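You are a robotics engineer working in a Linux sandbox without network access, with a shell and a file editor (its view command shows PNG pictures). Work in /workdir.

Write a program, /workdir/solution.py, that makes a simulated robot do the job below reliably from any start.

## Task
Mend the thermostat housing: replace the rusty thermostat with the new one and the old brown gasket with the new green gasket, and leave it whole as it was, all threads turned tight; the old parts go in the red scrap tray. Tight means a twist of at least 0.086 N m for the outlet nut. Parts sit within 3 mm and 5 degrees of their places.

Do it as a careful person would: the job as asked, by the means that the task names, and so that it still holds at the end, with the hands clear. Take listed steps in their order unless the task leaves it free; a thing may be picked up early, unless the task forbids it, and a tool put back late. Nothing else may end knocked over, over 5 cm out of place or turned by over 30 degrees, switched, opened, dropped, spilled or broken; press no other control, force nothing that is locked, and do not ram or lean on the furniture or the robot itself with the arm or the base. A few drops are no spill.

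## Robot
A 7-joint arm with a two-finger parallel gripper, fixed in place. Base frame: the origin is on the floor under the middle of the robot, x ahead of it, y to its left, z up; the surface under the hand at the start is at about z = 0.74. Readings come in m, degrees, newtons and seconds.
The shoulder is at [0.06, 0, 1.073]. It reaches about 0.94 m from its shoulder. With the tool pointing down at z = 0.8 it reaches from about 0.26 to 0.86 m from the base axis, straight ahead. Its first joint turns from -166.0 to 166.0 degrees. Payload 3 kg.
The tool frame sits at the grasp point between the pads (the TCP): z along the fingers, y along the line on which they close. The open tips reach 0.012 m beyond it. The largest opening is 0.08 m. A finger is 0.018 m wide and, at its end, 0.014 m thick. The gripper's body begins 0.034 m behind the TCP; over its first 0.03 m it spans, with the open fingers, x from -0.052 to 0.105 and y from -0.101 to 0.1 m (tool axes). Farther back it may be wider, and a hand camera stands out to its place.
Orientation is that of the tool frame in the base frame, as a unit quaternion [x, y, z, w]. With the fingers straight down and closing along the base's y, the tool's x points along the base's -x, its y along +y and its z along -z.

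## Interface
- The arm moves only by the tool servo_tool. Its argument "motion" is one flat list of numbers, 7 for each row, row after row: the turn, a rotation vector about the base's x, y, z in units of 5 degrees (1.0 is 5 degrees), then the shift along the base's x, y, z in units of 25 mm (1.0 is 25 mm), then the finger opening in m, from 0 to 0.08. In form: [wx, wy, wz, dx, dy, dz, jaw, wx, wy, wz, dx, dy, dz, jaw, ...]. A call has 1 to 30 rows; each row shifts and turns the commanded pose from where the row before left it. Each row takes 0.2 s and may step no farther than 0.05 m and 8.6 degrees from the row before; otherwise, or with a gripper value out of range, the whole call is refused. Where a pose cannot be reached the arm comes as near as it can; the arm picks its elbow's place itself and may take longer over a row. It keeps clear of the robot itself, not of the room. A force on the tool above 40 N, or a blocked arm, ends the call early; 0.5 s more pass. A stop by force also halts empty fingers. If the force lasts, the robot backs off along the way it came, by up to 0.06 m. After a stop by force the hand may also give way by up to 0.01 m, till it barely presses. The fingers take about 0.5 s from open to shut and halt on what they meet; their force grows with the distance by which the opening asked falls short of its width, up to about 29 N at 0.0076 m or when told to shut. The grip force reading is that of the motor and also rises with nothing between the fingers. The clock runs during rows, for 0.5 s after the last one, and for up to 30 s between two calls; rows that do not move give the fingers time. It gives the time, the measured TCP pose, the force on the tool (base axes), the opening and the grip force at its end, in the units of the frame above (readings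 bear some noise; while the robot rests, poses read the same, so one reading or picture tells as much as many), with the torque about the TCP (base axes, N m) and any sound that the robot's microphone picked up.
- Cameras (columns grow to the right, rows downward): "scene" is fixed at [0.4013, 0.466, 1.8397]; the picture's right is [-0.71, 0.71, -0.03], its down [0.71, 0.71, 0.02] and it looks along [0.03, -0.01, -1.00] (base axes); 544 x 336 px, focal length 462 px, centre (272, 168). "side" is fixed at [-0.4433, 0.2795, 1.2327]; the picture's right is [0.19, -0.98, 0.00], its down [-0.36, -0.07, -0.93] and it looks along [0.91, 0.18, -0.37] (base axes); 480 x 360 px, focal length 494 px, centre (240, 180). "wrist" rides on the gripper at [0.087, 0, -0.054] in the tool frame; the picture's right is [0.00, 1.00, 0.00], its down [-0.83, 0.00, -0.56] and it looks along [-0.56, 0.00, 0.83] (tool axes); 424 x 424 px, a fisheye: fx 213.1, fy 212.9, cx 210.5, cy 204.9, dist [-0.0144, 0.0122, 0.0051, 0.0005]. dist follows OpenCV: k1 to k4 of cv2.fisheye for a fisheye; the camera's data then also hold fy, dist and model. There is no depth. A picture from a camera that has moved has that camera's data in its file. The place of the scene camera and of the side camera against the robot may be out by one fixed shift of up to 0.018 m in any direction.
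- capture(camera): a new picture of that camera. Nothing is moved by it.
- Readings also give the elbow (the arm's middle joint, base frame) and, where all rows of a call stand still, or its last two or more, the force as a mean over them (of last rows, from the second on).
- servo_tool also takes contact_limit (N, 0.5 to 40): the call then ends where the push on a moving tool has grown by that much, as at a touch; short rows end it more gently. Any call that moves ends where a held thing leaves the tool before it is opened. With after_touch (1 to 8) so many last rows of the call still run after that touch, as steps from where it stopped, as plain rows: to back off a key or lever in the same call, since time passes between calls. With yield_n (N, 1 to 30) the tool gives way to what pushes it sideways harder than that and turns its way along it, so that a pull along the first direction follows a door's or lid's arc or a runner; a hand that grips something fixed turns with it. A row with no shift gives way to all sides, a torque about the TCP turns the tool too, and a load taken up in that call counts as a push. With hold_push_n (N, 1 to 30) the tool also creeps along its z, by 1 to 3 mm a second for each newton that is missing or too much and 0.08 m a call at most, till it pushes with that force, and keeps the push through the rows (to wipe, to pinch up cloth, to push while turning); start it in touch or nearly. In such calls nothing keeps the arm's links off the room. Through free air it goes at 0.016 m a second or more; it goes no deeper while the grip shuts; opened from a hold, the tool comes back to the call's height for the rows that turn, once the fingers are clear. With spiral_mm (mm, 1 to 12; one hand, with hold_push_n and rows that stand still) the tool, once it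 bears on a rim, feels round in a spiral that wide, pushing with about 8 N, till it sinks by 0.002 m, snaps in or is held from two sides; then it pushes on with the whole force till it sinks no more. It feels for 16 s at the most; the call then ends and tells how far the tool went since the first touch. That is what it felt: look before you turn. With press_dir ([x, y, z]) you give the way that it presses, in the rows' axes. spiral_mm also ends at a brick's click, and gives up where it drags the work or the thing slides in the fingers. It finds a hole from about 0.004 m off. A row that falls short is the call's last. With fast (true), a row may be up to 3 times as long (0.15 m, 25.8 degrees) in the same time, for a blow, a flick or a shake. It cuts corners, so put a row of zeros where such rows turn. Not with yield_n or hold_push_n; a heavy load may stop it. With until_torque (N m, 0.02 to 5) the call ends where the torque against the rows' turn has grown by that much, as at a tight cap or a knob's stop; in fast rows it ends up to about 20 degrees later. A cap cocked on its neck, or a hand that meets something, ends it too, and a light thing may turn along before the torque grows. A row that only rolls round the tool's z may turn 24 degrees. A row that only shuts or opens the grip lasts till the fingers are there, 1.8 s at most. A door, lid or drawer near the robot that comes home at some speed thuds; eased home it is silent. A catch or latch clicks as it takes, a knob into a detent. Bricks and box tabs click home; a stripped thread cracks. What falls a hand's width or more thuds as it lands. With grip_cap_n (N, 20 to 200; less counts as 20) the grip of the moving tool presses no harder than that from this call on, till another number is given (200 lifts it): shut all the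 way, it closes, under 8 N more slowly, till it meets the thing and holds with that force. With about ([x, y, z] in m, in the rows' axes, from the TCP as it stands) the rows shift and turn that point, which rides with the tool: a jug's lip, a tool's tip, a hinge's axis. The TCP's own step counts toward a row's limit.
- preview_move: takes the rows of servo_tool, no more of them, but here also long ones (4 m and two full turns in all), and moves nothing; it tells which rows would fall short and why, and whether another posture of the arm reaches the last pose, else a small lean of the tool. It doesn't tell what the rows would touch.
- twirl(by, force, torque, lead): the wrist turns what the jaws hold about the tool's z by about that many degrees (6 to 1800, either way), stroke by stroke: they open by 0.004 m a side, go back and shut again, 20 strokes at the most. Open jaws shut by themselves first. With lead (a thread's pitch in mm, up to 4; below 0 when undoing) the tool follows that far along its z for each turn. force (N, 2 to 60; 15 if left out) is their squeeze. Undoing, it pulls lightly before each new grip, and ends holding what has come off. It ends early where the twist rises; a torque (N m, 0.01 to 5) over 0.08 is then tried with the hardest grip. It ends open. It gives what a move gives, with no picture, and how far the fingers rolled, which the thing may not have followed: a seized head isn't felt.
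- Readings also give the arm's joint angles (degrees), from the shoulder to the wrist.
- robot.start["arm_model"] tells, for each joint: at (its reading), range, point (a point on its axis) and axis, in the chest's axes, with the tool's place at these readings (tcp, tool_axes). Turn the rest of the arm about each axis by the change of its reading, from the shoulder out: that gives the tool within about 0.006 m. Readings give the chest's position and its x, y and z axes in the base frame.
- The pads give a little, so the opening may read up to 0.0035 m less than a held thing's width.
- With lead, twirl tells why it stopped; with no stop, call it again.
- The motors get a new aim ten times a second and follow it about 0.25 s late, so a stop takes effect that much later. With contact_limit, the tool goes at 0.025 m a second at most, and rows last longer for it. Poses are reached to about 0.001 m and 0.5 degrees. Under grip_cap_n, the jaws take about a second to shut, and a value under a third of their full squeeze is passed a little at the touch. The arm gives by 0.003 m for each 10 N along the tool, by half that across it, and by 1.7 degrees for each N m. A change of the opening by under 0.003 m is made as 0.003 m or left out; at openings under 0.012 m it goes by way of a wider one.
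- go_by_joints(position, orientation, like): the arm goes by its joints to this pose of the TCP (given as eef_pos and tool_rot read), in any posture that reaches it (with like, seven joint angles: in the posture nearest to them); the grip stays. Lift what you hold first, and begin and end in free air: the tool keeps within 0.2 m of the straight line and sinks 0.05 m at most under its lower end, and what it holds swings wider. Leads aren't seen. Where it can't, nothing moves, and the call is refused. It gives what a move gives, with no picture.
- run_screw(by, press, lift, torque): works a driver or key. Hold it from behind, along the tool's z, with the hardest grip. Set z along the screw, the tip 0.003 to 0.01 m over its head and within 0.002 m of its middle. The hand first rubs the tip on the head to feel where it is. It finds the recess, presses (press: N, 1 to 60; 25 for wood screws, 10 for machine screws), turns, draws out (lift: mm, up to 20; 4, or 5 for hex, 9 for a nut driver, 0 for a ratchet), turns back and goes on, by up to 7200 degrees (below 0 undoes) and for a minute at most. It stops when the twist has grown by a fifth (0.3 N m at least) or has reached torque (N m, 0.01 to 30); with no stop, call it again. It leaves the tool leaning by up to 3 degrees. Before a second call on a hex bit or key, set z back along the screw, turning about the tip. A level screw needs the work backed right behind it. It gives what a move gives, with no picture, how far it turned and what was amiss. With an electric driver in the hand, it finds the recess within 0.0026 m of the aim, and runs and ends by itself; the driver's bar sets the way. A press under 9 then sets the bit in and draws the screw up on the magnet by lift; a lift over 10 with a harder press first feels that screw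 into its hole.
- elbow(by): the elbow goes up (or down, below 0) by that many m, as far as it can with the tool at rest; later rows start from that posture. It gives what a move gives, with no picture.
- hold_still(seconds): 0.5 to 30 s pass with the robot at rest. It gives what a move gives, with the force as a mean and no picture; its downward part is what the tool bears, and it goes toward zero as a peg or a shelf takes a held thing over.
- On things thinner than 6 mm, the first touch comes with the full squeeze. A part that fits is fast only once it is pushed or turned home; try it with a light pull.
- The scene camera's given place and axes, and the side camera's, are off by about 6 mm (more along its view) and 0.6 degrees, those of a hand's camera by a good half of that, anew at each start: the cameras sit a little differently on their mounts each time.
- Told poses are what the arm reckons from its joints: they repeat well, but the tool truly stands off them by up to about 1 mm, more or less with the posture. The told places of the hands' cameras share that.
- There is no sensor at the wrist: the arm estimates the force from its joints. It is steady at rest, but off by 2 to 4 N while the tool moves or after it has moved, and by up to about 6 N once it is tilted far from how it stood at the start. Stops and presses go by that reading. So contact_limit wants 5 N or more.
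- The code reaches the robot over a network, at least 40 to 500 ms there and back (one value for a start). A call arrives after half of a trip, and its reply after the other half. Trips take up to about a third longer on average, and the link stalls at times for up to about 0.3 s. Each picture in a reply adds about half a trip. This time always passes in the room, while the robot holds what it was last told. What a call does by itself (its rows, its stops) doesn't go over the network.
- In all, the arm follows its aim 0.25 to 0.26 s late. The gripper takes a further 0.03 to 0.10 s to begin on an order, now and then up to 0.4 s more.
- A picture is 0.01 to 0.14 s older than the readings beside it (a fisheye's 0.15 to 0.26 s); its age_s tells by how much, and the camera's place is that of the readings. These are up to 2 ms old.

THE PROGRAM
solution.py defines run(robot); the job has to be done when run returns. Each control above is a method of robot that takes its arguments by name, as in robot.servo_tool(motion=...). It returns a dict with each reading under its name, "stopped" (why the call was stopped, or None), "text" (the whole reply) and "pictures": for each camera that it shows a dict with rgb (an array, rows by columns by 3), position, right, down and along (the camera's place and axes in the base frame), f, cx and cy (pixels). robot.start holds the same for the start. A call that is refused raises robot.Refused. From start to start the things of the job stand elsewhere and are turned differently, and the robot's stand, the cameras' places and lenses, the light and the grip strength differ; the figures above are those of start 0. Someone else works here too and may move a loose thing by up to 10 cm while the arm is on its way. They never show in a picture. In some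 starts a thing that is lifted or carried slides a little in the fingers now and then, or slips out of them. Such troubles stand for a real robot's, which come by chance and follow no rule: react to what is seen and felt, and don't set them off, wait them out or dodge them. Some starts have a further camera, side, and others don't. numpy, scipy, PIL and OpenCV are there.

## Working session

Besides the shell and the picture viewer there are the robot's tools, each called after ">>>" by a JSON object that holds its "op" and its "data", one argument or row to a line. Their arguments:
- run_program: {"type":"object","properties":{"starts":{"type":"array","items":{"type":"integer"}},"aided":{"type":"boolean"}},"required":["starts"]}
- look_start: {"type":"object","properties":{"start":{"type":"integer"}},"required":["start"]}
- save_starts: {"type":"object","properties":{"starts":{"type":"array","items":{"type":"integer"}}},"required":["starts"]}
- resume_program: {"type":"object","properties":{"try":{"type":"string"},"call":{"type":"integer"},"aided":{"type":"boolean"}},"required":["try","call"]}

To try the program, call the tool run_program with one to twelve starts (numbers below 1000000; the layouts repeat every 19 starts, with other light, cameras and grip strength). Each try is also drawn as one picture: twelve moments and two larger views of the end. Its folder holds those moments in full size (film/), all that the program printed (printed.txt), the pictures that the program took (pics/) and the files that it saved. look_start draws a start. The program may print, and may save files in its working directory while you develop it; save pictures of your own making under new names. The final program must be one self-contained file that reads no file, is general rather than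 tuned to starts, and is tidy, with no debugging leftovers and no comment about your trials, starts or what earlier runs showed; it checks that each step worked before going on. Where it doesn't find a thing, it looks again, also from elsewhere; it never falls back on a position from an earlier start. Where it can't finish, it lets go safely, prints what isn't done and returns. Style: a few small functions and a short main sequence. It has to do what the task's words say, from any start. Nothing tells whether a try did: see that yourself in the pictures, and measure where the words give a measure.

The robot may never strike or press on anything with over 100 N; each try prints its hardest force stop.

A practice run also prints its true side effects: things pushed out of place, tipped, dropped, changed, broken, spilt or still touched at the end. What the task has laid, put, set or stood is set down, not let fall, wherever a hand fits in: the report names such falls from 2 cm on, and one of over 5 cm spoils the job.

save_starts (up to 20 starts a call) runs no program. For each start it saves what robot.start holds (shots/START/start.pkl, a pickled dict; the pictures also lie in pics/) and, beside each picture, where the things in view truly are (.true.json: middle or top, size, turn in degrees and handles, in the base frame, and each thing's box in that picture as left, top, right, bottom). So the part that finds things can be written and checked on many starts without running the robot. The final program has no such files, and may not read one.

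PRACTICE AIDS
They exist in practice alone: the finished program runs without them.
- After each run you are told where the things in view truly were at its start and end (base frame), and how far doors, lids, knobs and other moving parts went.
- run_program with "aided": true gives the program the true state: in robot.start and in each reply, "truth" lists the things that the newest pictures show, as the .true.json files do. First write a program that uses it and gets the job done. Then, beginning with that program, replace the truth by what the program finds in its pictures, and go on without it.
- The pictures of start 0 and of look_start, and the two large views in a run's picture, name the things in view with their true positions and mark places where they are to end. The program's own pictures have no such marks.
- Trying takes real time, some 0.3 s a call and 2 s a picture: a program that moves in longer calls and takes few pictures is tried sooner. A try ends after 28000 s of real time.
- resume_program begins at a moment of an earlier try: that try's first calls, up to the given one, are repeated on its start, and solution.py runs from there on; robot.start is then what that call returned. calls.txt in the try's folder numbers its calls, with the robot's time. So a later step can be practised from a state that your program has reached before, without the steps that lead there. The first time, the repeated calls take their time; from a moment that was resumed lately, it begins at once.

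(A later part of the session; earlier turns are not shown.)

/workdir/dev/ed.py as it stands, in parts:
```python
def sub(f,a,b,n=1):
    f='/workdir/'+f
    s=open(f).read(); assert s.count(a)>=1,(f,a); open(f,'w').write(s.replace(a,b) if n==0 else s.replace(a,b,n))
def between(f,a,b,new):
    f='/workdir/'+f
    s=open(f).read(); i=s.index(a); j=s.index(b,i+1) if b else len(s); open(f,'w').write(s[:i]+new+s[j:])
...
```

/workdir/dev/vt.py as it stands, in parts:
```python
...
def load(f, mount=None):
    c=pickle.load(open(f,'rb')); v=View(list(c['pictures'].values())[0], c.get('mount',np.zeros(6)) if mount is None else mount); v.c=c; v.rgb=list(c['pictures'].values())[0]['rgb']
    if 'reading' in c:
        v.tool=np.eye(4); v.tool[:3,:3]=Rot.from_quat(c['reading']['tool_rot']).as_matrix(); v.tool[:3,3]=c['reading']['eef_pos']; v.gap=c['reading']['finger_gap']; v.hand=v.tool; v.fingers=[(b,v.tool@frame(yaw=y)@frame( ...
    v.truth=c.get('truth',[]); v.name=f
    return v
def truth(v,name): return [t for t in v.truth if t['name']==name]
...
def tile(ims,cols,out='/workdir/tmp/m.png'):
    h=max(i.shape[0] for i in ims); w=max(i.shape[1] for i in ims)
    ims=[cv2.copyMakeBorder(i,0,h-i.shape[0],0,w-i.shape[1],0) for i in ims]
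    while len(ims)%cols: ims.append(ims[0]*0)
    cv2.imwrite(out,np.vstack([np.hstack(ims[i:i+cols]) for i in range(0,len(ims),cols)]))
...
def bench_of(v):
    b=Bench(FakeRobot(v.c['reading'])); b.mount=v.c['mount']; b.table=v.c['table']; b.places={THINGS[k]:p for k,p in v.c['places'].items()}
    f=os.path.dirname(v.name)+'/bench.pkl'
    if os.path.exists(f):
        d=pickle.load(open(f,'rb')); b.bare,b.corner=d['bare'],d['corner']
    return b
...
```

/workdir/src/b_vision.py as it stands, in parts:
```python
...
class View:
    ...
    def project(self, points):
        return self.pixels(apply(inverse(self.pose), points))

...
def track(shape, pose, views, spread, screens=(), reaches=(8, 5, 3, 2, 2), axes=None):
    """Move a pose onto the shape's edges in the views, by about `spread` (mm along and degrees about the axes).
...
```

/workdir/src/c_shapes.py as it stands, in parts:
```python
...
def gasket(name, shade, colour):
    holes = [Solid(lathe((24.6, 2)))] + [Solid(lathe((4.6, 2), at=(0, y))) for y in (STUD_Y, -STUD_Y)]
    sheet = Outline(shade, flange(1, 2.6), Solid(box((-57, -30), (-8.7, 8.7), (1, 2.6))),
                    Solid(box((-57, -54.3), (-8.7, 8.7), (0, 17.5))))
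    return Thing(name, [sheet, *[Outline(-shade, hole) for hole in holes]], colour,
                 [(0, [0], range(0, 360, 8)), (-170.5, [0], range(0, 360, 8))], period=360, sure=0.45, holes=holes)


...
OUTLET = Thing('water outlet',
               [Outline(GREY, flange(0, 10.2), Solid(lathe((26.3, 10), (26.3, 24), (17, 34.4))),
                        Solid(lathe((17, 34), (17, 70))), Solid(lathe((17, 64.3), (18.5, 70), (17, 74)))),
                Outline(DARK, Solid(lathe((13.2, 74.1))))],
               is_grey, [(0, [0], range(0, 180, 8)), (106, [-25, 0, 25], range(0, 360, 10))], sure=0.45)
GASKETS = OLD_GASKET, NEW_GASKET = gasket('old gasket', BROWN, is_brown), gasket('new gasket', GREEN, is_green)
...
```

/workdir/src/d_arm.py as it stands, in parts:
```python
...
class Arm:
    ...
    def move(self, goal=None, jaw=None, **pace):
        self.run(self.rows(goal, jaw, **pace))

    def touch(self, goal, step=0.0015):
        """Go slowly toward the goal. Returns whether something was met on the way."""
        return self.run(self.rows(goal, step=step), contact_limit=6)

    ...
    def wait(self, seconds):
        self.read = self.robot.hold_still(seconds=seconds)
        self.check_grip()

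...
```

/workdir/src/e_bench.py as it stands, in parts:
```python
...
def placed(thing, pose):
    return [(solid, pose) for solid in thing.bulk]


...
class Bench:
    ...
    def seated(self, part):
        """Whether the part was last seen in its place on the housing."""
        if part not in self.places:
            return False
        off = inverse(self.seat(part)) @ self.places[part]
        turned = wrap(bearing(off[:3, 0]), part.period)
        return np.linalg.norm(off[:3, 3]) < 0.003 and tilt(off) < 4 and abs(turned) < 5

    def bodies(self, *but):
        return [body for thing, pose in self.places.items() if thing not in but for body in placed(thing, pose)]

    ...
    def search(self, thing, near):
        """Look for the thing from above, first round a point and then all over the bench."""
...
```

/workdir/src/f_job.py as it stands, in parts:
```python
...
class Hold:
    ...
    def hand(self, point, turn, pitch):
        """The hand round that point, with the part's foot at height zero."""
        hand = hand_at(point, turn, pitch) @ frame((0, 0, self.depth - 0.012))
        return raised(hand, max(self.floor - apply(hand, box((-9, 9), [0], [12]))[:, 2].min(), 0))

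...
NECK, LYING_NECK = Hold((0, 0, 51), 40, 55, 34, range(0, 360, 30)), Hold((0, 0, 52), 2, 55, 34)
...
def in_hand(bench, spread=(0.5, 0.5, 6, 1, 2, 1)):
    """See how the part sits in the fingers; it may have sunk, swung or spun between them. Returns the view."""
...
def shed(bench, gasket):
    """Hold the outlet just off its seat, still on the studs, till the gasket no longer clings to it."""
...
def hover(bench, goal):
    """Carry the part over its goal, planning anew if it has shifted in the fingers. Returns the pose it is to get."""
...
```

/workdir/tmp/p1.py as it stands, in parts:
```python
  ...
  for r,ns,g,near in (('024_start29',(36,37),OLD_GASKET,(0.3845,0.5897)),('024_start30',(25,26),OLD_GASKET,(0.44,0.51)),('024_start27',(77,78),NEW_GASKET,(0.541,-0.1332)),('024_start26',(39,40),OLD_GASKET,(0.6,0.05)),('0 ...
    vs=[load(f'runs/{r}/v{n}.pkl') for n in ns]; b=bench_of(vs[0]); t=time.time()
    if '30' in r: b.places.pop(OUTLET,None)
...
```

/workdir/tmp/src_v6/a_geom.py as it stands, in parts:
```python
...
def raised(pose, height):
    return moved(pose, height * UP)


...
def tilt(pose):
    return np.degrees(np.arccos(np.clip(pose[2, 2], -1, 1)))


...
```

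```bash
cd /workdir && cat dev/hook.py dev/ed.py dev/vt.py dev/build.sh dev/lg.sh dev/res.sh; cat tmp/q6.py; cat tmp/o3.py; ls runs | tail -30
```

```text
# ======== development hooks (not part of the final program)
import pickle as _pk, time as _t, traceback as _tb
_LOG = open('log.txt', 'w'); _S = dict(n=0, calls=0, depth=0, clock=0, truth=None, bench=None)
def _log(*a): print('%4d %6.1f' % (_S['calls'], _S['clock']), ' ' * _S['depth'], *a, file=_LOG, flush=True)
def _f(x):
    if isinstance(x, np.ndarray) and x.shape == (4, 4):
        t = tilt(x)
        return '<%.1f %.1f %.1f y%.1f t%.1f>' % (*(x[:3, 3] * 1000), bearing(x[:3, 0]), t)
    if isinstance(x, Thing): return x.name.replace(' ', '_')
    if isinstance(x, View): return 'v%d' % getattr(x, 'n', -1)
    if isinstance(x, (float, np.floating)): return '%.4g' % x
    if isinstance(x, (list, tuple)): return '[' + ' '.join(_f(y) for y in x[:4]) + (' ..%d' % len(x) if len(x) > 4 else '') + ']'
    if isinstance(x, np.ndarray): return _f(list(x.ravel()))
    if isinstance(x, (str, int, bool, type(None), np.bool_)): return str(x)
    return ''
def _trace(owner, name, enter=True):
    fn = getattr(owner, name) if owner else globals()[name]
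    def wrapped(*a, **k):
        args = ' '.join(_f(x) for x in a)
        if enter: _log('>', name, args)
        _S['depth'] += 1; t = _t.process_time()
        try: r = fn(*a, **k)
        except Exception as e:
            _S['depth'] -= 1; _log('!', name, type(e).__name__, e); raise
        _S['depth'] -= 1
        if r is not None or not enter: _log('=', name, '' if enter else args, '->', _f(r), '(%.1fs)' % (_t.process_time() - t))
        return r
    if owner: setattr(owner, name, wrapped)
    else: globals()[name] = wrapped
_look = Bench.look
def _look2(self, hand=None):
    v = _look(self, hand); v.n = _S['n']; _S['n'] += 1; _S['bench'] = self
    _pk.dump(dict(pictures={'wrist': _S['pic']}, reading={k: x for k, x in self.arm.read.items() if k != 'pictures'}, truth=_S['truth'] or [], mount=self.mount, table=self.table, call=_S['calls'], jaw=self.arm.jaw, width=self.arm.held_width,
                  places={t.name: p for t, p in self.places.items()}, load=self.load and (self.load[0].name, self.load[2])), open('v%d.pkl' % v.n, 'wb'))
    _log('look', 'v%d' % v.n, _f(self.arm.pose), 'gap', self.arm.gap)
    return v
Bench.look = _look2
class _Robot:
    def __init__(s, r): s.r = r; s.start = r.start; s.Refused = r.Refused
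    def __getattr__(s, name):
        def call(**k):
            r = getattr(s.r, name)(**k); _S['calls'] += 1; _S['clock'] = r.get('clock', _S['clock']); _S['truth'] = r.get('truth')
            if name == 'capture': _S['pic'] = list(r['pictures'].values())[0]
            odd = [l for l in r['text'].split('\n') if any(w in l for w in ('sound', 'short', 'reach', 'hear', 'limit'))]
            if r['stopped'] or odd: _log('  stop:', (r['stopped'] or '')[:70], r.get('eef_pos'), 'F', r.get('wrist_force'), 'gap', r.get('finger_gap'), *[l[:150] for l in odd if l not in (r['stopped'] or '')])
            elif 'wrist_force' in r and np.abs(r['wrist_force']).max() > 14: _log('  force:', r['eef_pos'], r['wrist_force'])
            return r
        return call
for _n in ('sightings',): _trace(Bench, _n, False)
for _n in ('search', 'inspect'): _trace(Bench, _n)
for _n in ('find_housing', 'calibrate', 'survey', 'pick', 'put', 'lower', 'unscrew', 'start_thread', 'run_down', 'shed', 'recover', 'take_off_nut', 'take_off_outlet', 'scrap', 'withdraw', 'fit', 'fit_nut'):
    if _n in globals(): _trace(None, _n)
for _n in ('plan_pick', 'comes_off', 'strokes_up'):
    if _n in globals(): _trace(None, _n, False)
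_ih = in_hand
_tr = track
def track(*a, **k):
    r = _tr(*a, **k); _S.setdefault('m', []).append(r[0]); return r
def in_hand(bench, *spread):
    g = bench.load[2]; _S['m'] = []; v = _ih(bench, *spread); d = bench.load[2] @ inverse(g)
    _log('in_hand match %.2f' % _S['m'][0], 'wide %.2f' % max(_S['m'][1:]) if len(_S['m']) > 1 else '', 'shift', (1000 * (bench.load[2] - g)[:3, 3]).round(1), 'turn', Rot.from_matrix(d[:3, :3]).as_rotvec(degrees=True).round(1))
    return v
_st = stroke
def stroke(bench, side, way, strokes, *more):
    a = bench.arm; e = (1000 * (a.pose - a.aim)[:3, 3]).round(1); r = _st(bench, side, way, strokes, *more)
    _log('.stroke', strokes, r, 'e0', e, 'e1', (1000 * (a.pose - a.aim)[:3, 3]).round(1), 'gap', a.gap, 'F', a.read['wrist_force'], 'J7', a.read['joint angles'][6])
    return r
STEPS = [(s[0], globals()[s[1].__name__], *s[2:]) for s in STEPS]
_run = run
def run(robot):
    try: _run(_Robot(robot))
    except Exception: _log(_tb.format_exc()); print('CRASH', _tb.format_exc()[-300:])
    b = _S['bench']
    if b: _pk.dump(dict(bare=b.bare, corner=b.corner, mount=b.mount, places={t.name: p for t, p in b.places.items()}), open('bench.pkl', 'wb'))
    _log('end')
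def sub(f,a,b,n=1):
    f='/workdir/'+f
    s=open(f).read(); assert s.count(a)>=1,(f,a); open(f,'w').write(s.replace(a,b) if n==0 else s.replace(a,b,n))
def between(f,a,b,new):
    f='/workdir/'+f
    s=open(f).read(); i=s.index(a); j=s.index(b,i+1) if b else len(s); open(f,'w').write(s[:i]+new+s[j:])
A,B,C,D,E,F=['src/'+x for x in ('a_geom.py','b_vision.py','c_shapes.py','d_arm.py','e_bench.py','f_job.py')]
import pickle, glob, os, sys
for f in ('a_geom','b_vision','c_shapes','d_arm','e_bench','f_job'):
    if os.path.exists(f'/workdir/src/{f}.py'): exec(open(f'/workdir/src/{f}.py').read())
np.set_printoptions(precision=2, suppress=True, linewidth=170)
def load(f, mount=None):
    c=pickle.load(open(f,'rb')); v=View(list(c['pictures'].values())[0], c.get('mount',np.zeros(6)) if mount is None else mount); v.c=c; v.rgb=list(c['pictures'].values())[0]['rgb']
    if 'reading' in c:
        v.tool=np.eye(4); v.tool[:3,:3]=Rot.from_quat(c['reading']['tool_rot']).as_matrix(); v.tool[:3,3]=c['reading']['eef_pos']; v.gap=c['reading']['finger_gap']; v.hand=v.tool; v.fingers=[(b,v.tool@frame(yaw=y)@frame((0,v.gap/2,0))) for y in (0,180) for b in FINGER_SHADOW] if v.dist is not None else []; v.open&=~v.covered(v.fingers)
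    v.truth=c.get('truth',[]); v.name=f
    return v
def truth(v,name): return [t for t in v.truth if t['name']==name]
def true_housing(v):
    t=truth(v,'thermostat rest')[0]; ang=t['yaw']+90; u=heading(ang); w=heading(ang+90)
    c=np.array(t['centre'])+0.04*u+0.19*w
    return frame(round(c@u,2)*u+round(c@w,2)*w+0.74*UP, ang)
def draw(v, items, scale=3, crop=None, edges=0):
    im=cv2.resize(v.rgb.astype(np.uint8)[...,::-1],None,fx=scale,fy=scale,interpolation=cv2.INTER_CUBIC)
    allp=[]
    for it in items:
        shape,pose=it[:2]
        p,px,n,sh,_=edge_points(v,shape,inverse(v.pose)@pose,[*v.fingers,*(it[2] if len(it)>2 else ())])
        allp.append(px)
        for q in px: cv2.circle(im,tuple((((q+0.5)*scale-0.5)*16).astype(int)),16,(0,0,255),-1,cv2.LINE_AA,4)
        if edges:
            o,s=find_edges(v,px,n,sh,edges)
            for q,ss in zip(px+o[:,None]*n,s):
                if ss>0.15: cv2.circle(im,tuple((((q+0.5)*scale-0.5)*16).astype(int)),12,(0,255,0),-1,cv2.LINE_AA,4)
    if crop is not None:
        if np.isscalar(crop):
            a=np.vstack(allp); c=(a.min(0)+a.max(0))/2 if len(a) else np.array([212,212]); c=np.clip(c,crop/2,np.array(v.rgb.shape[1::-1])-crop/2); crop=[int(c[0]-crop/2),int(c[1]-crop/2)]+[int(c[0]-crop/2)+crop,int(c[1]-crop/2)+crop]
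        im=im[int(crop[1]*scale):int(crop[3]*scale),int(crop[0]*scale):int(crop[2]*scale)]
    return np.ascontiguousarray(im)
def tile(ims,cols,out='/workdir/tmp/m.png'):
    h=max(i.shape[0] for i in ims); w=max(i.shape[1] for i in ims)
    ims=[cv2.copyMakeBorder(i,0,h-i.shape[0],0,w-i.shape[1],0) for i in ims]
    while len(ims)%cols: ims.append(ims[0]*0)
    cv2.imwrite(out,np.vstack([np.hstack(ims[i:i+cols]) for i in range(0,len(ims),cols)]))
def ortho(v,pose,half,res,grid=10):
    xs=np.arange(-half[0],half[0],res); ys=np.arange(-half[1],half[1],res)
    X,Y=np.meshgrid(xs,ys[::-1]); px=v.project(apply(pose,MM*np.c_[X.ravel(),Y.ravel(),0*X.ravel()])).reshape(*X.shape,2).astype(np.float32)
    im=cv2.remap(v.rgb.astype(np.uint8)[...,::-1].copy(),px[...,0],px[...,1],cv2.INTER_CUBIC)
    if grid:
        for x in np.arange(-(half[0]//grid)*grid,half[0],grid):
            for y in np.arange(-(half[1]//grid)*grid,half[1],grid):
                cv2.circle(im,(int(round((x+half[0])/res)),int(round((half[1]-y)/res))-1),2 if x==0 or y==0 else 1,(0,0,255),-1)
    return im
from scipy.spatial import cKDTree
def shape_ba(items, P, sig, reaches=(8,5,3,2,2), verbose=True):
    """items: list of (view, fn(P)->(shape, to_camera, screens), keys it depends on). P dict of floats; sig dict of prior sigmas for free keys."""
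    keys=list(sig); P0=dict(P); idx={k:i for i,k in enumerate(keys)}
    for reach in reaches:
        A=np.diag([1/sig[k]**2 for k in keys]); b=np.array([(P[k]-P0[k])/sig[k]**2 for k in keys]); tot=[]; Js=[]
        for v,fn,ks in items:
            shape,T,scr=fn(P)
            p,px,n,sh,_=edge_points(v,shape,T,scr)
            if len(px)<3: continue
            o,s=find_edges(v,px,n,sh,reach); found=px+o[:,None]*n
            J=np.zeros((len(px),len(keys)))
            for k in ks:
                if k not in idx: continue
                h=min(0.02*sig[k],0.05); Q=dict(P); Q[k]+=h
                s2,T2,scr2=fn(Q); _,px2,n2,_,_=edge_points(v,s2,T2,scr2)
                if len(px2)==len(px): d=((px2-px)*n).sum(1)
                else:
                    dd,j=cKDTree(px2).query(px); d=((px2[j]-px)*unit(n+n2[j])).sum(1)*(dd<1.5)
                J[:,idx[k]]=np.where(np.abs(d)<0.5,d,0)/h
            Js.append(J); tot.append(np.c_[-o,s])
        J=np.vstack(Js); r,tr=np.vstack(tot).T; step=np.zeros(len(keys))
        for w in np.geomspace(reach,reach/4,5):
            wt=tr/(1+((r+J@step)/w)**2)**2
            step=-np.linalg.solve(J.T@(J*wt[:,None])+A,J.T@(wt*r)+b)
        for k in keys: P[k]+=step[idx[k]]
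        e=r+J@step
        if verbose: print('reach',reach,'n',len(r),'good',((np.abs(e)<1)&(tr>0.2)).mean().round(2),'mad',np.median(np.abs(e[tr>0.2])).round(3))
    return P
THINGS={t.name:t for t in [HOUSING,OUTLET,OLD_GASKET,NEW_GASKET,OLD_THERMOSTAT,NEW_THERMOSTAT,*NUTS.values(),TRAY,REST,LEAFLET]}
class FakeRobot:
    def __init__(s,reading=None):
        s.start=pickle.load(open('/workdir/shots/0/start.pkl','rb'))
        if reading: s.start.update(reading)
def bench_of(v):
    b=Bench(FakeRobot(v.c['reading'])); b.mount=v.c['mount']; b.table=v.c['table']; b.places={THINGS[k]:p for k,p in v.c['places'].items()}
    f=os.path.dirname(v.name)+'/bench.pkl'
    if os.path.exists(f):
        d=pickle.load(open(f,'rb')); b.bare,b.corner=d['bare'],d['corner']
    return b
def P(x): return '<%.1f %.1f %.1f y%.1f t%.1f>' % (*(x[:3, 3] * 1000), bearing(x[:3, 0]), tilt(x))
#!/bin/bash
# usage: build.sh [main file]   (with hooks)
cd /workdir; cat src/[a-z]_*.py $1 dev/hook.py > solution.py; python -m py_compile solution.py && wc -l solution.py
#!/bin/bash
# compact log: lg.sh RUN [from call] [lines] [width]
awk -v a=${2:-0} '$1>=a' /workdir/runs/$1/log.txt | grep -v -E "\.stroke|look v|> (inspect|lower|put)|comes_off -> False" | sed -e 's/   */ /g' -e 's/stopped in row/row/' -e 's/the force on the tool changed by as much as was/touch/' | cut -c1-${4:-190} | head -${3:-80}
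#!/bin/bash
# usage: res.sh RUN:CALL:FIRST_STEP:LAST_STEP ...  -> solution.py that goes on from those calls with the bench as it was known
cd /workdir
python - "$@" > tmp/res_main.py <<'P'
import sys,pickle,glob,base64,zlib,numpy as np
sts=[]
for arg in sys.argv[1:]:
    run,call,a,b=arg.split(':'); call=int(call)
    vs=[pickle.load(open(f,'rb')) for f in glob.glob(f'runs/{run}/v*.pkl')]
    v=max((v for v in vs if v['call']<=call),key=lambda v:v['call']); d=pickle.load(open(f'runs/{run}/bench.pkl','rb'))
    clock=float([l for l in open(f'runs/{run}/calls.txt') if l.startswith(f'{call} ')][0].split()[1])
    sts.append(dict(clock=clock,a=int(a),b=int(b),bare=np.packbits(d['bare']).tobytes(),n=len(d['bare']),corner=d['corner'].tolist(),mount=v['mount'].tolist(),table=float(v['table']),places={k:p.tolist() for k,p in v['places'].items()},jaw=float(v['jaw'])))
print(f'''

def restore(bench):
    st = _ST[0]
    things = {{t.name: t for t in [HOUSING, OUTLET, OLD_GASKET, NEW_GASKET, OLD_THERMOSTAT, NEW_THERMOSTAT, *NUTS.values(), TRAY, REST, LEAFLET]}}
    n = st['n']; bench.bare = np.unpackbits(np.frombuffer(st['bare'], np.uint8))[:n * n].reshape(n, n) > 0
    bench.corner, bench.mount, bench.table = np.array(st['corner']), np.array(st['mount']), st['table']
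    bench.places = {{things[k]: np.array(p) for k, p in st['places'].items()}}; bench.arm.jaw = st['jaw']
    return True
import pickle, base64, zlib
_ST = pickle.loads(zlib.decompress(base64.b64decode({base64.b64encode(zlib.compress(pickle.dumps(sts)))!r})))
_init = Arm.__init__
def _init2(self, robot):
    if 'arm_model' not in robot.start: robot.start['arm_model'] = dict(point=[[0.06, 0, 0]] * 2)
    _ST.sort(key=lambda st: abs(st['clock'] - robot.start['clock']))
    STEPS[:] = [('restore', restore)] + STEPS[_ST[0]['a']:_ST[0]['b']]
    _init(self, robot)
Arm.__init__ = _init2
''')
P
dev/build.sh tmp/res_main.py
import re,sys
from multiprocessing import Pool
exec(open('/workdir/dev/vt.py').read())
t=NEW_THERMOSTAT
CORE=[t.shape[0],t.shape[1],Outline(None,*t.shape[2].solids),t.shape[3]]
def cases():
    for r in sorted(glob.glob('runs/016_*')+glob.glob('runs/02[49]_*')+glob.glob('runs/033_*')):
        for l in open(r+'/log.txt'):
            m=re.search(r'sightings +new_thermostat \[v(\d+) v(\d+)\] <[^>]*> 0.06',l)
            if m: yield r,int(m[1]),int(m[2])
def job(c):
    r,a,b=c
    vs=[load(f'{r}/v{i}.pkl') for i in (a,b)]; be=bench_of(vs[1]); tr=truth(vs[1],'new thermostat'); t0=truth(vs[0],'new thermostat')
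    if not vs[1].truth or (tr and t0 and tr[0]['centre']!=t0[0]['centre']): return []
    out=[]; scr=be.bodies(t)
    for m,p in be.sightings(t,vs,be.places[t],0.08)[:6]:
        if any(apart(p,o[-1])<0.003 for o in out): continue
        core=track(CORE,p,vs,(1,1,1,1,1,0.01),scr,(2,2))[0]
        ring=(apply(p,(0,0,0.0255)))
        ok=bool(tr) and np.linalg.norm(ring-tr[0]['centre'])<0.012 and abs(tilt(p)-tr[0]['tilt'])<15
        near=bool(tr) and np.linalg.norm(ring-tr[0]['centre'])<0.03
        out.append((r[5:],a,ok,near,m,core,tilt(p),p))
    return out
C=list(cases()); print(len(C),flush=True)
with Pool(2) as pool: R=[x for y in pool.map(job,C,1) for x in y]
pickle.dump(R,open('tmp/q6.pkl','wb'))
for name,sel in (('true upright',lambda x:x[2] and x[6]<25),('true lying',lambda x:x[2] and x[6]>=25),('wrong pose',lambda x:not x[2] and x[3]),('phantom',lambda x:not x[3])):
    M=np.array([x[4:6] for x in R if sel(x)]); print(name,len(M),'min',M.min(0),'p10',np.percentile(M,10,axis=0),'med',np.median(M,axis=0),'p90',np.percentile(M,90,axis=0),'max',M.max(0))
    print('   ',[(x[0],x[1],round(x[4],2),round(x[5],2),int(x[6])) for x in sorted((x for x in R if sel(x)),key=lambda x:x[5]*(1 if 'true' in name else -1))[:5]])
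import re,sys
from multiprocessing import Pool
exec(open('/workdir/dev/vt.py').read())
def cases():
    for r in sorted(glob.glob('runs/016_*'))[:7]:
        for l in open(r+'/log.txt'):
            m=re.search(r'sightings +(\w+) \[v(\d+) v(\d+)\] <[^>]*> 0.06 -> \[\[([\d.]+) <([-\d.]+) ([-\d.]+) ([-\d.]+)',l)
            if m and float(m[4])>0.5: yield r,m[1].replace('_',' '),int(m[2]),int(m[3]),float(m[4]),np.array([float(m[i]) for i in (5,6,7)])
def job(c):
    r,n,a,b,m0,p0=c
    vs=[load(f'{r}/v{i}.pkl') for i in (a,b)]; be=bench_of(vs[1]); t=THINGS[n]
    s=be.sightings(t,vs,be.places[t],0.06)
    if not s: return (r,n,a,m0,0,99)
    return (r,n,a,m0,s[0][0],np.linalg.norm(s[0][1][:3,3]*1000-p0))
with Pool(2) as pool: R=pool.map(job,list(cases()))
print(len(R),'inspections replayed; differing:')
for x in R:
    if x[5]>1.5 or x[4]<x[3]-0.07: print(x[0][5:],x[1],x[2],'was %.2f now %.2f off %.1f mm'%x[3:])
for r,v,p in (('35',51,(494.4,456.2,778.7,22.1,104.1)),('36',34,(468.3,572.1,778.7,15.9,104.2)),('37',45,(575.3,-66.1,782,-105.4,98.5)),('40',28,(428.9,605.8,776.6,164.5,107.5)),('41',37,(554.5,465.1,777.9,-49.1,91.9)),('43',34,(384.7,502.5,779.6,-62.1,100.4))):
    vs=[load(f'runs/032_start{r}/v{i}.pkl') for i in (v-1,v)]; be=bench_of(vs[1]); s=be.sightings(OUTLET,vs,be.places[OUTLET],0.06)
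    print(r,[('%.2f'%m,P(q)) for m,q in s[:2]])
026_start26
027_start29
028_start27
029_start24
030_start30
031_start30
032_start34
032_start35
032_start36
032_start37
032_start38
032_start39
032_start40
032_start41
032_start42
032_start43
032_start44
032_start45
033_start34
033_start35
033_start36
033_start37
033_start38
033_start39
033_start40
033_start41
033_start42
033_start43
033_start44
033_start45
```

```bash
cd /workdir && python - <<'E'
exec(open('dev/ed.py').read())
between(F,'def shed(','def hover(','''def shed(bench, gasket):
    """Hold the outlet just off its seat, still on the studs, till the gasket no longer clings to it."""
    arm, seat = bench.arm, bench.seat(OUTLET)
    for _ in range(4):
        arm.touch(raised(arm.aim, 0.012 + (seat - arm.aim @ bench.load[2])[2, 3]), 0.003)
        arm.wait(20)
        arm.wait(20)
        arm.move(raised(arm.aim, 0.03), step=0.005)
        view = in_hand(bench)
        outlet = view.hand @ bench.load[2]
        screens = bench.bodies(gasket, OUTLET) + placed(OUTLET, outlet)
        down, up = [track(gasket.shape, raised(bench.seat(gasket), z), [view], [1] * 6, screens, (4, 2, 2))[0]
                    for z in (0, (outlet - seat)[2, 3])]
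        if down > up:
            return


''')
E
cat > tmp/s1.py <<'E'
import re
exec(open('/workdir/dev/vt.py').read())
for r in sorted(glob.glob('runs/033_*')+glob.glob('runs/016_*')):
    L=open(r+'/log.txt').read().split('\n')
    for i,l in enumerate(L):
        if '> shed' in l:
            d=len(l)-len(l[12:].lstrip())
            for k in L[i+1:]:
                if len(k)-len(k[12:].lstrip())<=d: break
                m=re.search(r'look v(\d+)',k)
                if not m: continue
                v=load(f'{r}/v{m[1]}.pkl'); b=bench_of(v); b.load=(OUTLET,NECK,v.c['load'][1]); b.look=lambda hand=None: v
                g=[x for x in GASKETS if b.seated(x)][0]
                view=in_hand(b); outlet=view.hand@b.load[2]; seat=b.seat(OUTLET)
                screens=b.bodies(g,OUTLET)+placed(OUTLET,outlet)
                down,up=[track(g.shape,raised(b.seat(g),z),[view],[1]*6,screens,(4,2,2))[0] for z in (0,(outlet-seat)[2,3])]
                print(r[5:],m[1],'rise %.1f'%(1000*(outlet-seat)[2,3]),'tilt %.1f'%tilt(outlet),'down %.2f up %.2f'%(down,up),[(t['name'],t['centre'][2]) for t in v.truth if t['name'] in('old gasket','water outlet')])
E
python tmp/s1.py
```

```text
016_start13 21 rise 12.1 tilt 0.2 down 0.36 up 0.20 [('water outlet', 0.862)]
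016_start14 21 rise 11.5 tilt 0.3 down 0.36 up 0.20 [('water outlet', 0.861)]
016_start15 21 rise 11.2 tilt 0.5 down 0.41 up 0.22 [('water outlet', 0.861)]
016_start16 24 rise 12.0 tilt 0.3 down 0.41 up 0.17 [('water outlet', 0.862)]
016_start17 22 rise 12.2 tilt 0.3 down 0.46 up 0.10 [('water outlet', 0.862)]
016_start19 21 rise 11.7 tilt 0.5 down 0.41 up 0.18 [('water outlet', 0.862)]
016_start20 21 rise 12.3 tilt 0.2 down 0.39 up 0.11 [('water outlet', 0.862)]
016_start21 25 rise 11.8 tilt 0.8 down 0.36 up 0.24 [('water outlet', 0.862)]
016_start4 21 rise 11.4 tilt 0.3 down 0.36 up 0.23 [('water outlet', 0.862)]
016_start6 21 rise 11.9 tilt 0.1 down 0.39 up 0.19 [('water outlet', 0.862)]
016_start8 21 rise 11.9 tilt 0.2 down 0.27 up 0.29 [('water outlet', 0.862)]
016_start8 22 rise 11.9 tilt 0.2 down 0.43 up 0.10 [('water outlet', 0.862)]
033_start34 21 rise 42.2 tilt 0.4 down 0.34 up 0.12 [('water outlet', 0.892)]
033_start35 21 rise 41.9 tilt 0.2 down 0.28 up 0.12 [('water outlet', 0.892)]
033_start36 21 rise 41.8 tilt 0.3 down 0.40 up 0.12 [('water outlet', 0.892)]
033_start37 21 rise 41.7 tilt 0.2 down 0.32 up 0.12 [('water outlet', 0.892)]
033_start38 21 rise 42.1 tilt 0.1 down 0.33 up 0.12 [('water outlet', 0.892)]
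033_start39 21 rise 42.1 tilt 0.5 down 0.34 up 0.13 [('water outlet', 0.893)]
033_start41 21 rise 41.4 tilt 0.2 down 0.39 up 0.14 [('water outlet', 0.892)]
033_start42 21 rise 42.0 tilt 0.2 down 0.42 up 0.15 [('water outlet', 0.892)]
033_start43 21 rise 42.2 tilt 0.1 down 0.40 up 0.13 [('water outlet', 0.893)]
033_start44 21 rise 42.1 tilt 0.2 down 0.41 up 0.11 [('water outlet', 0.892)]
033_start45 21 rise 22.1 tilt 0.5 down 0.26 up 0.27 [('water outlet', 0.872)]
```

```bash
cd /workdir && python - <<'E'
exec(open('dev/ed.py').read())
sub(F,'if down > up:','if down > up + 0.08:')
E
cat > tmp/s2.py <<'E'
exec(open('/workdir/dev/vt.py').read())
ims=[]
for r,ns in (('033_start35',(44,45,56,57,72,73)),('029_start24',(14,15,28,29)),('016_start19',(52,53)),('033_start38',(46,47,54,55,64,65))):
    for n in ns:
        v=load(f'runs/{r}/v{n}.pkl'); t=truth(v,'new thermostat')
        if not t: print(r,n,'none'); continue
        t=t[0]; print(r,n,t['centre'],t['tilt'],t['yaw'])
        c=v.project(np.array([t['centre']]))[0].clip(50,374).astype(int)
        im=cv2.resize(v.rgb.astype(np.uint8)[c[1]-50:c[1]+50,c[0]-50:c[0]+50,::-1],None,fx=2.4,fy=2.4,interpolation=cv2.INTER_CUBIC)
        cv2.putText(im,f'{r[-2:]} v{n} t{t["tilt"]:.0f}',(2,14),0,0.5,(0,0,255),1); ims.append(im)
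tile(ims,6)
E
python tmp/s2.py
```

```text
033_start35 44 [0.598, 0.467, 0.765] 0 -174.0
033_start35 45 [0.631, 0.416, 0.763] 61 -161.0
033_start35 56 [0.72, 0.294, 0.791] 62 29.0
033_start35 57 [0.718, 0.292, 0.763] 61 30.0
033_start35 72 [0.72, 0.294, 0.791] 62 30.0
033_start35 73 [0.723, 0.296, 0.763] 61 30.0
029_start24 14 [0.599, 0.216, 0.791] 57 -59.0
029_start24 15 [0.598, 0.213, 0.763] 61 -46.0
029_start24 28 [0.6, 0.216, 0.791] 57 -60.0
029_start24 29 [0.598, 0.215, 0.763] 61 -46.0
016_start19 52 [0.274, 0.353, 0.763] 61 118.0
016_start19 53 [0.274, 0.353, 0.763] 61 118.0
033_start38 46 [0.335, 0.357, 0.765] 0 130.0
033_start38 47 [0.286, 0.344, 0.763] 61 119.0
033_start38 54 [0.353, 0.337, 0.763] 61 136.0
033_start38 55 [0.353, 0.337, 0.763] 61 136.0
033_start38 64 [0.353, 0.337, 0.763] 61 136.0
033_start38 65 [0.353, 0.337, 0.763] 61 136.0
```

View /workdir/tmp/m.png

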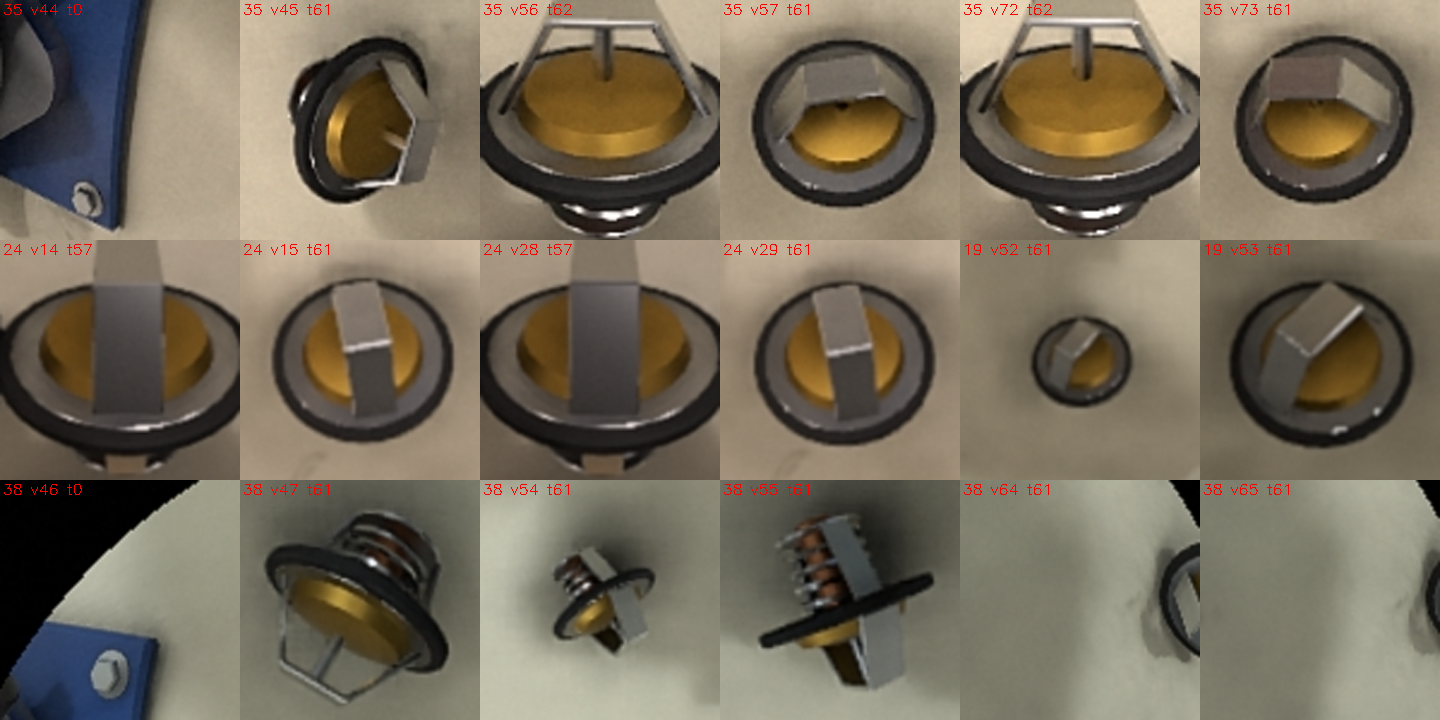

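```bash
cd /workdir && grep -n "look v44" runs/033_start35/log.txt; awk '/look v44/{f=1} f' runs/033_start35/log.txt | grep -v -E "\.stroke" | sed -e 's/   */ /g' | cut -c1-200 | head -130
```

```text
239: 411  694.1    look v44 <287.5 674.4 834.4 y-108.7 t179.7> gap 0.0795
 411 694.1 look v44 <287.5 674.4 834.4 y-108.7 t179.7> gap 0.0795
 411 694.1 = sightings rusty_thermostat [v43 v44] <287.7 675.2 744.2 y60.0 t0.2> 0.06 -> [[0.6921 <287.9 676.6 742.8 y61.3 t0.9>] [0.6628 <287.9 676.6 742.8 y61.7 t0.9>] [0.6623 <287.9 676.6 742.8 y61
 411 694.1 = inspect -> <287.6 676.4 742.8 y61.3 t0.0> (0.7s)
 411 694.1 = scrap -> True (1.3s)
 411 694.1 > fit new_thermostat
 412 695.5 > inspect new_thermostat <597.8 466.2 739.5 y7.7 t0.0> 0.15
 415 701.8 look v45 <597.3 465.5 834.3 y-139.0 t179.8> gap 0.0795
 418 706.3 look v46 <597.8 465.1 834.0 y131.2 t179.7> gap 0.0795
 418 706.3 = sightings new_thermostat [v45 v46] <597.8 466.2 739.5 y7.7 t0.0> 0.06 -> [[0.03668 <596.1 465.3 739.7 y9.6 t1.5>]] (0.1s)
 418 706.3 = sightings new_thermostat [v46] <597.8 466.2 739.5 y7.7 t0.0> 0.2 -> [[0.9331 <619.7 433.9 781.6 y121.1 t131.6>] [0.7838 <644.1 396.6 749.6 y-160.1 t60.9>] [0.4409 <545.6 372.1 779.4 y-53.
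 421 716.7 look v47 <629.4 417.2 834.5 y126.4 t180.0> gap 0.0795
 424 721.2 look v48 <629.4 417.2 834.7 y-143.6 t179.8> gap 0.0795
 424 721.2 = sightings new_thermostat [v47 v48] <619.7 433.9 781.6 y121.1 t131.6> 0.06 -> [[0.6783 <616.3 435.4 778.1 y118.1 t123.2>] [0.5988 <643.6 396.1 749.3 y-161.7 t60.1>] [0.5148 <643.7 396.2 74
 424 721.2 = inspect -> <615.7 437.4 778.1 y82.4 t120.0> (9.5s)
 424 721.2 = plan_pick new_thermostat -> None (0.6s)
 424 721.2 = plan_pick new_thermostat -> [1.727 <631.1 414.8 769.1 y-55.7 t157.0> 0.1577] (0.2s)
 424 721.2 > pick new_thermostat <631.1 414.8 769.1 y-55.7 t157.0> 
 438 740.2 look v49 <631.3 415.2 769.1 y-55.9 t157.1> gap 0.0528
 438 740.2 in_hand match 0.28 wide 0.29 shift [0. 0. 0.] turn [0. 0. 0.]
 439 744.1 > put 0.012
 439 744.1 > lower 
 442 748.3 look v50 <718.4 297.6 797.6 y-60.2 t130.0> gap 0.0528
 442 748.3 in_hand match 0.28 wide 0.28 shift [0. 0. 0.] turn [0. 0. 0.]
 448 757.4 = lower -> -0.002769 (2.3s)
 450 759.5 > fit new_thermostat
 451 760.5 > inspect new_thermostat <709.6 311.7 743.5 y-27.1 t47.3> 0.15
 454 764.0 look v51 <718.8 296.0 834.3 y-66.0 t179.7> gap 0.0798
 457 768.5 look v52 <719.4 295.6 834.6 y24.1 t179.8> gap 0.0798
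 457 768.5 = sightings new_thermostat [v51 v52] <709.6 311.7 743.5 y-27.1 t47.3> 0.06 -> [[0.91 <739.8 287.7 780.6 y-27.6 t136.0>] [0.8982 <739.7 287.7 780.6 y-131.4 t136.0>] [0.2102 <712.8 316.0 748.
 457 768.5 = sightings new_thermostat [v52] <709.6 311.7 743.5 y-27.1 t47.3> 0.2 -> [[0.9014 <740.6 287.3 780.0 y-131.4 t133.3>] [0.4409 <588.0 342.3 780.7 y32.3 t132.0>] [0.4374 <624.2 349.3 797.1 y5
 460 774.3 look v53 <726.6 299.8 834.3 y24.1 t179.8> gap 0.0798
 463 778.9 look v54 <726.9 299.9 834.4 y-65.9 t179.8> gap 0.0798
 463 778.9 = sightings new_thermostat [v53 v54] <740.6 287.3 780.0 y-131.4 t133.3> 0.06 -> [[0.9862 <740.1 287.6 780.8 y-131.7 t135.9>] [0.957 <740.2 287.6 780.8 y-41.5 t135.9>] [0.9564 <740.2 287.7 7
 463 778.9 = inspect -> <740.1 287.6 780.8 y-131.7 t135.9> (5.2s)
 463 778.9 = plan_pick new_thermostat -> None (0.4s)
 463 778.9 = plan_pick new_thermostat -> [1.906 <723.2 302.5 765.5 y138.8 t157.0> 0.1651] (0.2s)
 463 778.9 > pick new_thermostat <723.2 302.5 765.5 y138.8 t157.0> 
 477 799.3 look v55 <723.2 302.0 765.5 y139.2 t157.2> gap 0.0531
 477 799.3 in_hand match 0.46 wide 0.47 shift [-0.2 -0.6 0.1] turn [-0. 1.1 0.2]
 478 803.4 > put 0.012
 478 803.4 > lower 
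 481 810.3 look v56 <718.7 295.5 795.6 y-60.3 t129.9> gap 0.0531
 481 810.3 in_hand match 0.46 wide 0.48 shift [-0.1 -0. 0.4] turn [-0.2 0.6 0. ]
 487 819.6 stop: stopped in row 7: the force on the tool changed by as much as was aske [0.7194, 0.2946, 0.7676] F [-0.8, 1.2, 0.4] gap 0.0531
 487 819.6 = lower -> 0.0003855 (2.2s)
 489 822.1 > fit new_thermostat
 490 823.0 > inspect new_thermostat <709.2 313.1 750.5 y29.8 t61.9> 0.15
 493 827.3 look v57 <719.2 293.2 834.1 y-66.1 t179.7> gap 0.08
 496 831.8 look v58 <719.3 292.8 834.1 y23.8 t179.8> gap 0.08
 496 831.8 = sightings new_thermostat [v57 v58] <709.2 313.1 750.5 y29.8 t61.9> 0.06 -> [[0.6742 <730.2 268.7 778.6 y-59.4 t122.3>] [0.6171 <708.1 312.1 749.4 y30.8 t60.0>] [0.5966 <730.7 271.7 779.2 
 496 831.8 = sightings new_thermostat [v58] <709.2 313.1 750.5 y29.8 t61.9> 0.2 -> [[0.4824 <587.8 344.2 780.5 y45.4 t132.1>] [0.4265 <618.3 346.8 795.6 y-45.4 t132.0>] [0.4175 <708.4 312.6 750.3 y25.
 499 841.0 look v59 <573.9 329.8 833.9 y32.5 t179.8> gap 0.08
 502 845.6 look v60 <574.5 330.1 834.1 y-57.3 t179.6> gap 0.08
 502 845.6 = sightings new_thermostat [v59 v60] <587.8 344.2 780.5 y45.4 t132.1> 0.06 -> [[0.2194 <545.5 337.7 809.0 y151.8 t140.4>] [0.1987 <597.0 339.4 813.4 y-57.2 t141.8>] [0.1941 <571.8 349.6 779
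 502 845.6 = sightings new_thermostat [v60] <587.8 344.2 780.5 y45.4 t132.1> 0.2 -> [[0.4825 <711.3 270.3 780.8 y-96.6 t132.1>] [0.36 <547.7 330.4 811.3 y161.4 t132.2>] [0.3275 <704.0 312.8 749.5 y45.
 505 858.6 look v61 <713.5 288.8 834.4 y-66.2 t179.7> gap 0.08
 508 863.1 look v62 <713.5 288.7 834.0 y-156.2 t179.8> gap 0.08
 508 863.1 = sightings new_thermostat [v61 v62] <711.3 270.3 780.8 y-96.6 t132.1> 0.06 -> [[0.5941 <726.4 268.5 779.2 y-70.1 t125.5>] [0.5819 <708.4 312.1 749.3 y29.7 t60.1>] [0.5129 <708.5 312.0 749.
 508 863.1 = inspect -> <728.3 267.1 778.6 y168.9 t121.8> (16.0s)
 508 863.1 = plan_pick new_thermostat -> None (0.8s)
 508 863.1 = plan_pick new_thermostat -> [1.771 <717.7 292.0 768.8 y113.0 t157.0> 0.1702] (0.2s)
 508 863.1 > pick new_thermostat <717.7 292.0 768.8 y113.0 t157.0> 
 522 882.4 look v63 <717.7 291.8 768.9 y112.8 t156.9> gap 0.0528
 522 882.4 in_hand match 0.27 wide 0.31 shift [0. 0. 0.] turn [0. 0. 0.]
 523 886.5 > put 0.012
 523 886.5 > lower 
 526 893.9 look v64 <718.4 297.7 797.5 y-60.0 t130.3> gap 0.0528
 526 893.9 in_hand match 0.28 wide 0.28 shift [0. 0. 0.] turn [0. 0. 0.]
 532 902.9 = lower -> -0.002039 (2.0s)
 534 905.0 > fit new_thermostat
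 535 906.0 > inspect new_thermostat <709.4 311.3 744.5 y69.8 t49.0> 0.15
 538 909.5 look v65 <718.9 294.9 835.1 y-65.5 t179.7> gap 0.0798
 541 914.0 look v66 <718.5 295.2 835.4 y24.2 t179.9> gap 0.0798
 541 914.0 = sightings new_thermostat [v65 v66] <709.4 311.3 744.5 y69.8 t49.0> 0.06 -> [[0.8213 <726.5 269.3 780.6 y-150.6 t135.6>] [0.8196 <726.4 269.3 780.6 y-69.2 t135.6>] [0.4448 <712.2 307.0 739
 541 914.0 = sightings new_thermostat [v66] <709.4 311.3 744.5 y69.8 t49.0> 0.2 -> [[0.4155 <594.8 335.8 780.8 y9.7 t131.9>] [0.3446 <585.2 328.9 749.4 y-78.9 t61.0>] [0.3261 <617.1 349.1 795.2 y-34.0
 544 922.2 look v67 <575.8 332.8 834.7 y32.8 t179.9> gap 0.0798
 547 926.8 look v68 <576.1 332.7 835.4 y-56.9 t180.0> gap 0.0798
 547 926.8 = sightings new_thermostat [v67 v68] <594.8 335.8 780.8 y9.7 t131.9> 0.06 -> [[0.3171 <571.2 350.7 809.5 y-87.3 t136.2>] [0.1997 <597.5 340.4 813.5 y-142.9 t141.8>] [0.1422 <558.7 375.3 809
 547 926.8 = sightings new_thermostat [v68] <594.8 335.8 780.8 y9.7 t131.9> 0.2 -> [[0.6074 <707.7 266.6 780.7 y-107.6 t132.2>] [0.5165 <556.0 324.0 780.8 y-89.0 t132.0>] [0.3952 <574.1 349.9 811.1 y-
 550 938.4 look v69 <713.5 284.9 835.3 y-66.4 t179.7> gap 0.0798
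 553 942.9 look v70 <713.7 285.0 835.3 y-156.3 t179.9> gap 0.0798
 553 942.9 = sightings new_thermostat [v69 v70] <707.7 266.6 780.7 y-107.6 t132.2> 0.06 -> [[0.8795 <726.1 268.7 780.6 y-93.3 t135.5>] [0.8693 <726.1 268.7 780.7 y-171.3 t135.6>] [0.8236 <724.8 269.4 
 553 942.9 = inspect -> <726.1 268.7 780.6 y-151.9 t135.5> (13.8s)
 553 942.9 = plan_pick new_thermostat -> None (0.4s)
 553 942.9 = plan_pick new_thermostat -> [1.914 <718.6 290.1 765.5 y109.3 t157.0> 0.1709] (0.2s)
 553 942.9 > pick new_thermostat <718.6 290.1 765.5 y109.3 t157.0> 
 566 961.0 look v71 <719.0 290.0 765.2 y109.6 t157.1> gap 0.0531
 566 961.0 in_hand match 0.50 shift [-0.2 0.5 -0.1] turn [-0. 1.2 -0.1]
 567 962.9 > put 0.012
 567 962.9 > lower 
 570 970.6 look v72 <718.8 295.0 794.9 y-59.7 t130.1> gap 0.0531
 570 970.6 in_hand match 0.46 wide 0.46 shift [ 0.1 -0.4 0.3] turn [0.1 0.2 0. ]
 576 979.9 stop: stopped in row 7: the force on the tool changed by as much as was aske [0.7193, 0.2953, 0.7675] F [-1.5, 0.9, 0.4] gap 0.0531
 576 979.9 = lower -> 0.0007509 (2.2s)
 578 982.0 > fit new_thermostat
 579 982.9 > inspect new_thermostat <708.8 314.0 750.5 y24.4 t61.8> 0.15
 582 986.4 look v73 <720.1 294.1 834.4 y-65.9 t179.6> gap 0.08
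 585 991.0 look v74 <720.2 293.6 834.6 y24.1 t179.7> gap 0.08
 585 991.0 = sightings new_thermostat [v73 v74] <708.8 314.0 750.5 y24.4 t61.8> 0.06 -> [[0.8239 <738.7 272.9 778.2 y-52.5 t120.4>] [0.8055 <738.7 272.9 778.3 y-144.0 t120.4>] [0.6595 <710.2 313.6 749
 585 991.0 = sightings new_thermostat [v74] <708.8 314.0 750.5 y24.4 t61.8> 0.2 -> [[0.5627 <710.2 313.7 749.8 y30.0 t60.3>] [0.5215 <589.1 343.8 780.5 y41.4 t132.2>] [0.4709 <710.2 313.6 749.6 y19.1 
 588 997.0 look v75 <722.8 294.4 833.9 y24.1 t179.7> gap 0.08
 591 1001.9 look v76 <723.5 294.7 834.2 y-66.0 t179.8> gap 0.08
 591 1001.9 = sightings new_thermostat [v75 v76] <710.2 313.7 749.8 y30.0 t60.3> 0.06 -> [[0.6508 <710.4 313.7 749.4 y30.5 t59.8>] [0.613 <737.3 275.0 778.4 y-68.3 t124.5>] [0.5447 <710.4 313.7 749.2 
 591 1001.9 = inspect -> <710.4 313.7 749.4 y30.5 t59.8> (5.6s)
 591 1001.9 = plan_pick new_thermostat -> None (0.4s)
 591 1001.9 = plan_pick new_thermostat -> [0.337 <726.8 290.1 768.7 y124.8 t142.0> 0.1977] (0.6s)
 591 1001.9 > pick new_thermostat <726.8 290.1 768.7 y124.8 t142.0> 
 605 1023.3 look v77 <726.4 290.1 768.3 y124.5 t142.0> gap 0.0528
 605 1023.3 in_hand match 0.33 wide 0.33 shift [-0.2 -0.6 0. ] turn [-0.1 0.5 0.2]
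 606 1027.2 > put 0.012
 606 1027.2 > lower 
 609 1034.4 look v78 <551.2 352.5 832.9 y-60.3 t165.3> gap 0.0528
 609 1034.4 in_hand match 0.39 wide 0.40 shift [-0.4 0.4 0.4] turn [-0.1 -0.3 -0. ]
 615 1045.4 = lower -> -0.002717 (2.1s)
 617 1047.5 > fit new_thermostat
 618 1048.3 > inspect new_thermostat <552.1 351.4 751.6 y-158.5 t7.3> 0.15
 621 1051.0 look v79 <550.7 353.6 835.0 y-54.3 t179.9> gap 0.0798
 624 1055.5 look v80 <550.7 353.7 834.8 y-144.3 t179.9> gap 0.0798
 624 1055.5 = sightings new_thermostat [v79 v80] <552.1 351.4 751.6 y-158.5 t7.3> 0.06 -> [[0.7948 <551.3 353.9 745.0 y-159.0 t0.4>] [0.7643 <551.2 353.9 744.9 y-159.0 t0.4>] [0.7641 <551.2 353.9 744.
 624 1055.5 = inspect -> <551.1 353.8 745.0 y-159.0 t0.0> (4.9s)
 624 1055.5 = plan_pick new_thermostat -> [0.02825 <551.1 353.8 795.0 y-159.0 t180.0> 0.00895] (0.1s)
 624 1055.5 > pick new_thermostat <551.1 353.8 795.0 y-159.0 t180.0> 
 638 1073.3 look v81 <551.3 353.5 794.7 y-159.0 t179.5> gap 0.0116
 638 1073.3 in_hand match 0.67 shift [-0.4 -0.8 -0.2] turn [-0.1 0. 0.5]
 639 1075.2 > put 0.003
 639 1075.2 > lower 
 642 1081.2 look v82 <445.5 515.0 884.8 y-44.7 t179.3> gap 0.0116
 642 1081.2 in_hand match 0.70 shift [-0.9 0.1 -0.1] turn [-0.2 -1.2 -0.3]
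 648 1092.1 = lower -> -0.0003762 (0.7s)
 650 1094.3 > fit new_thermostat
```

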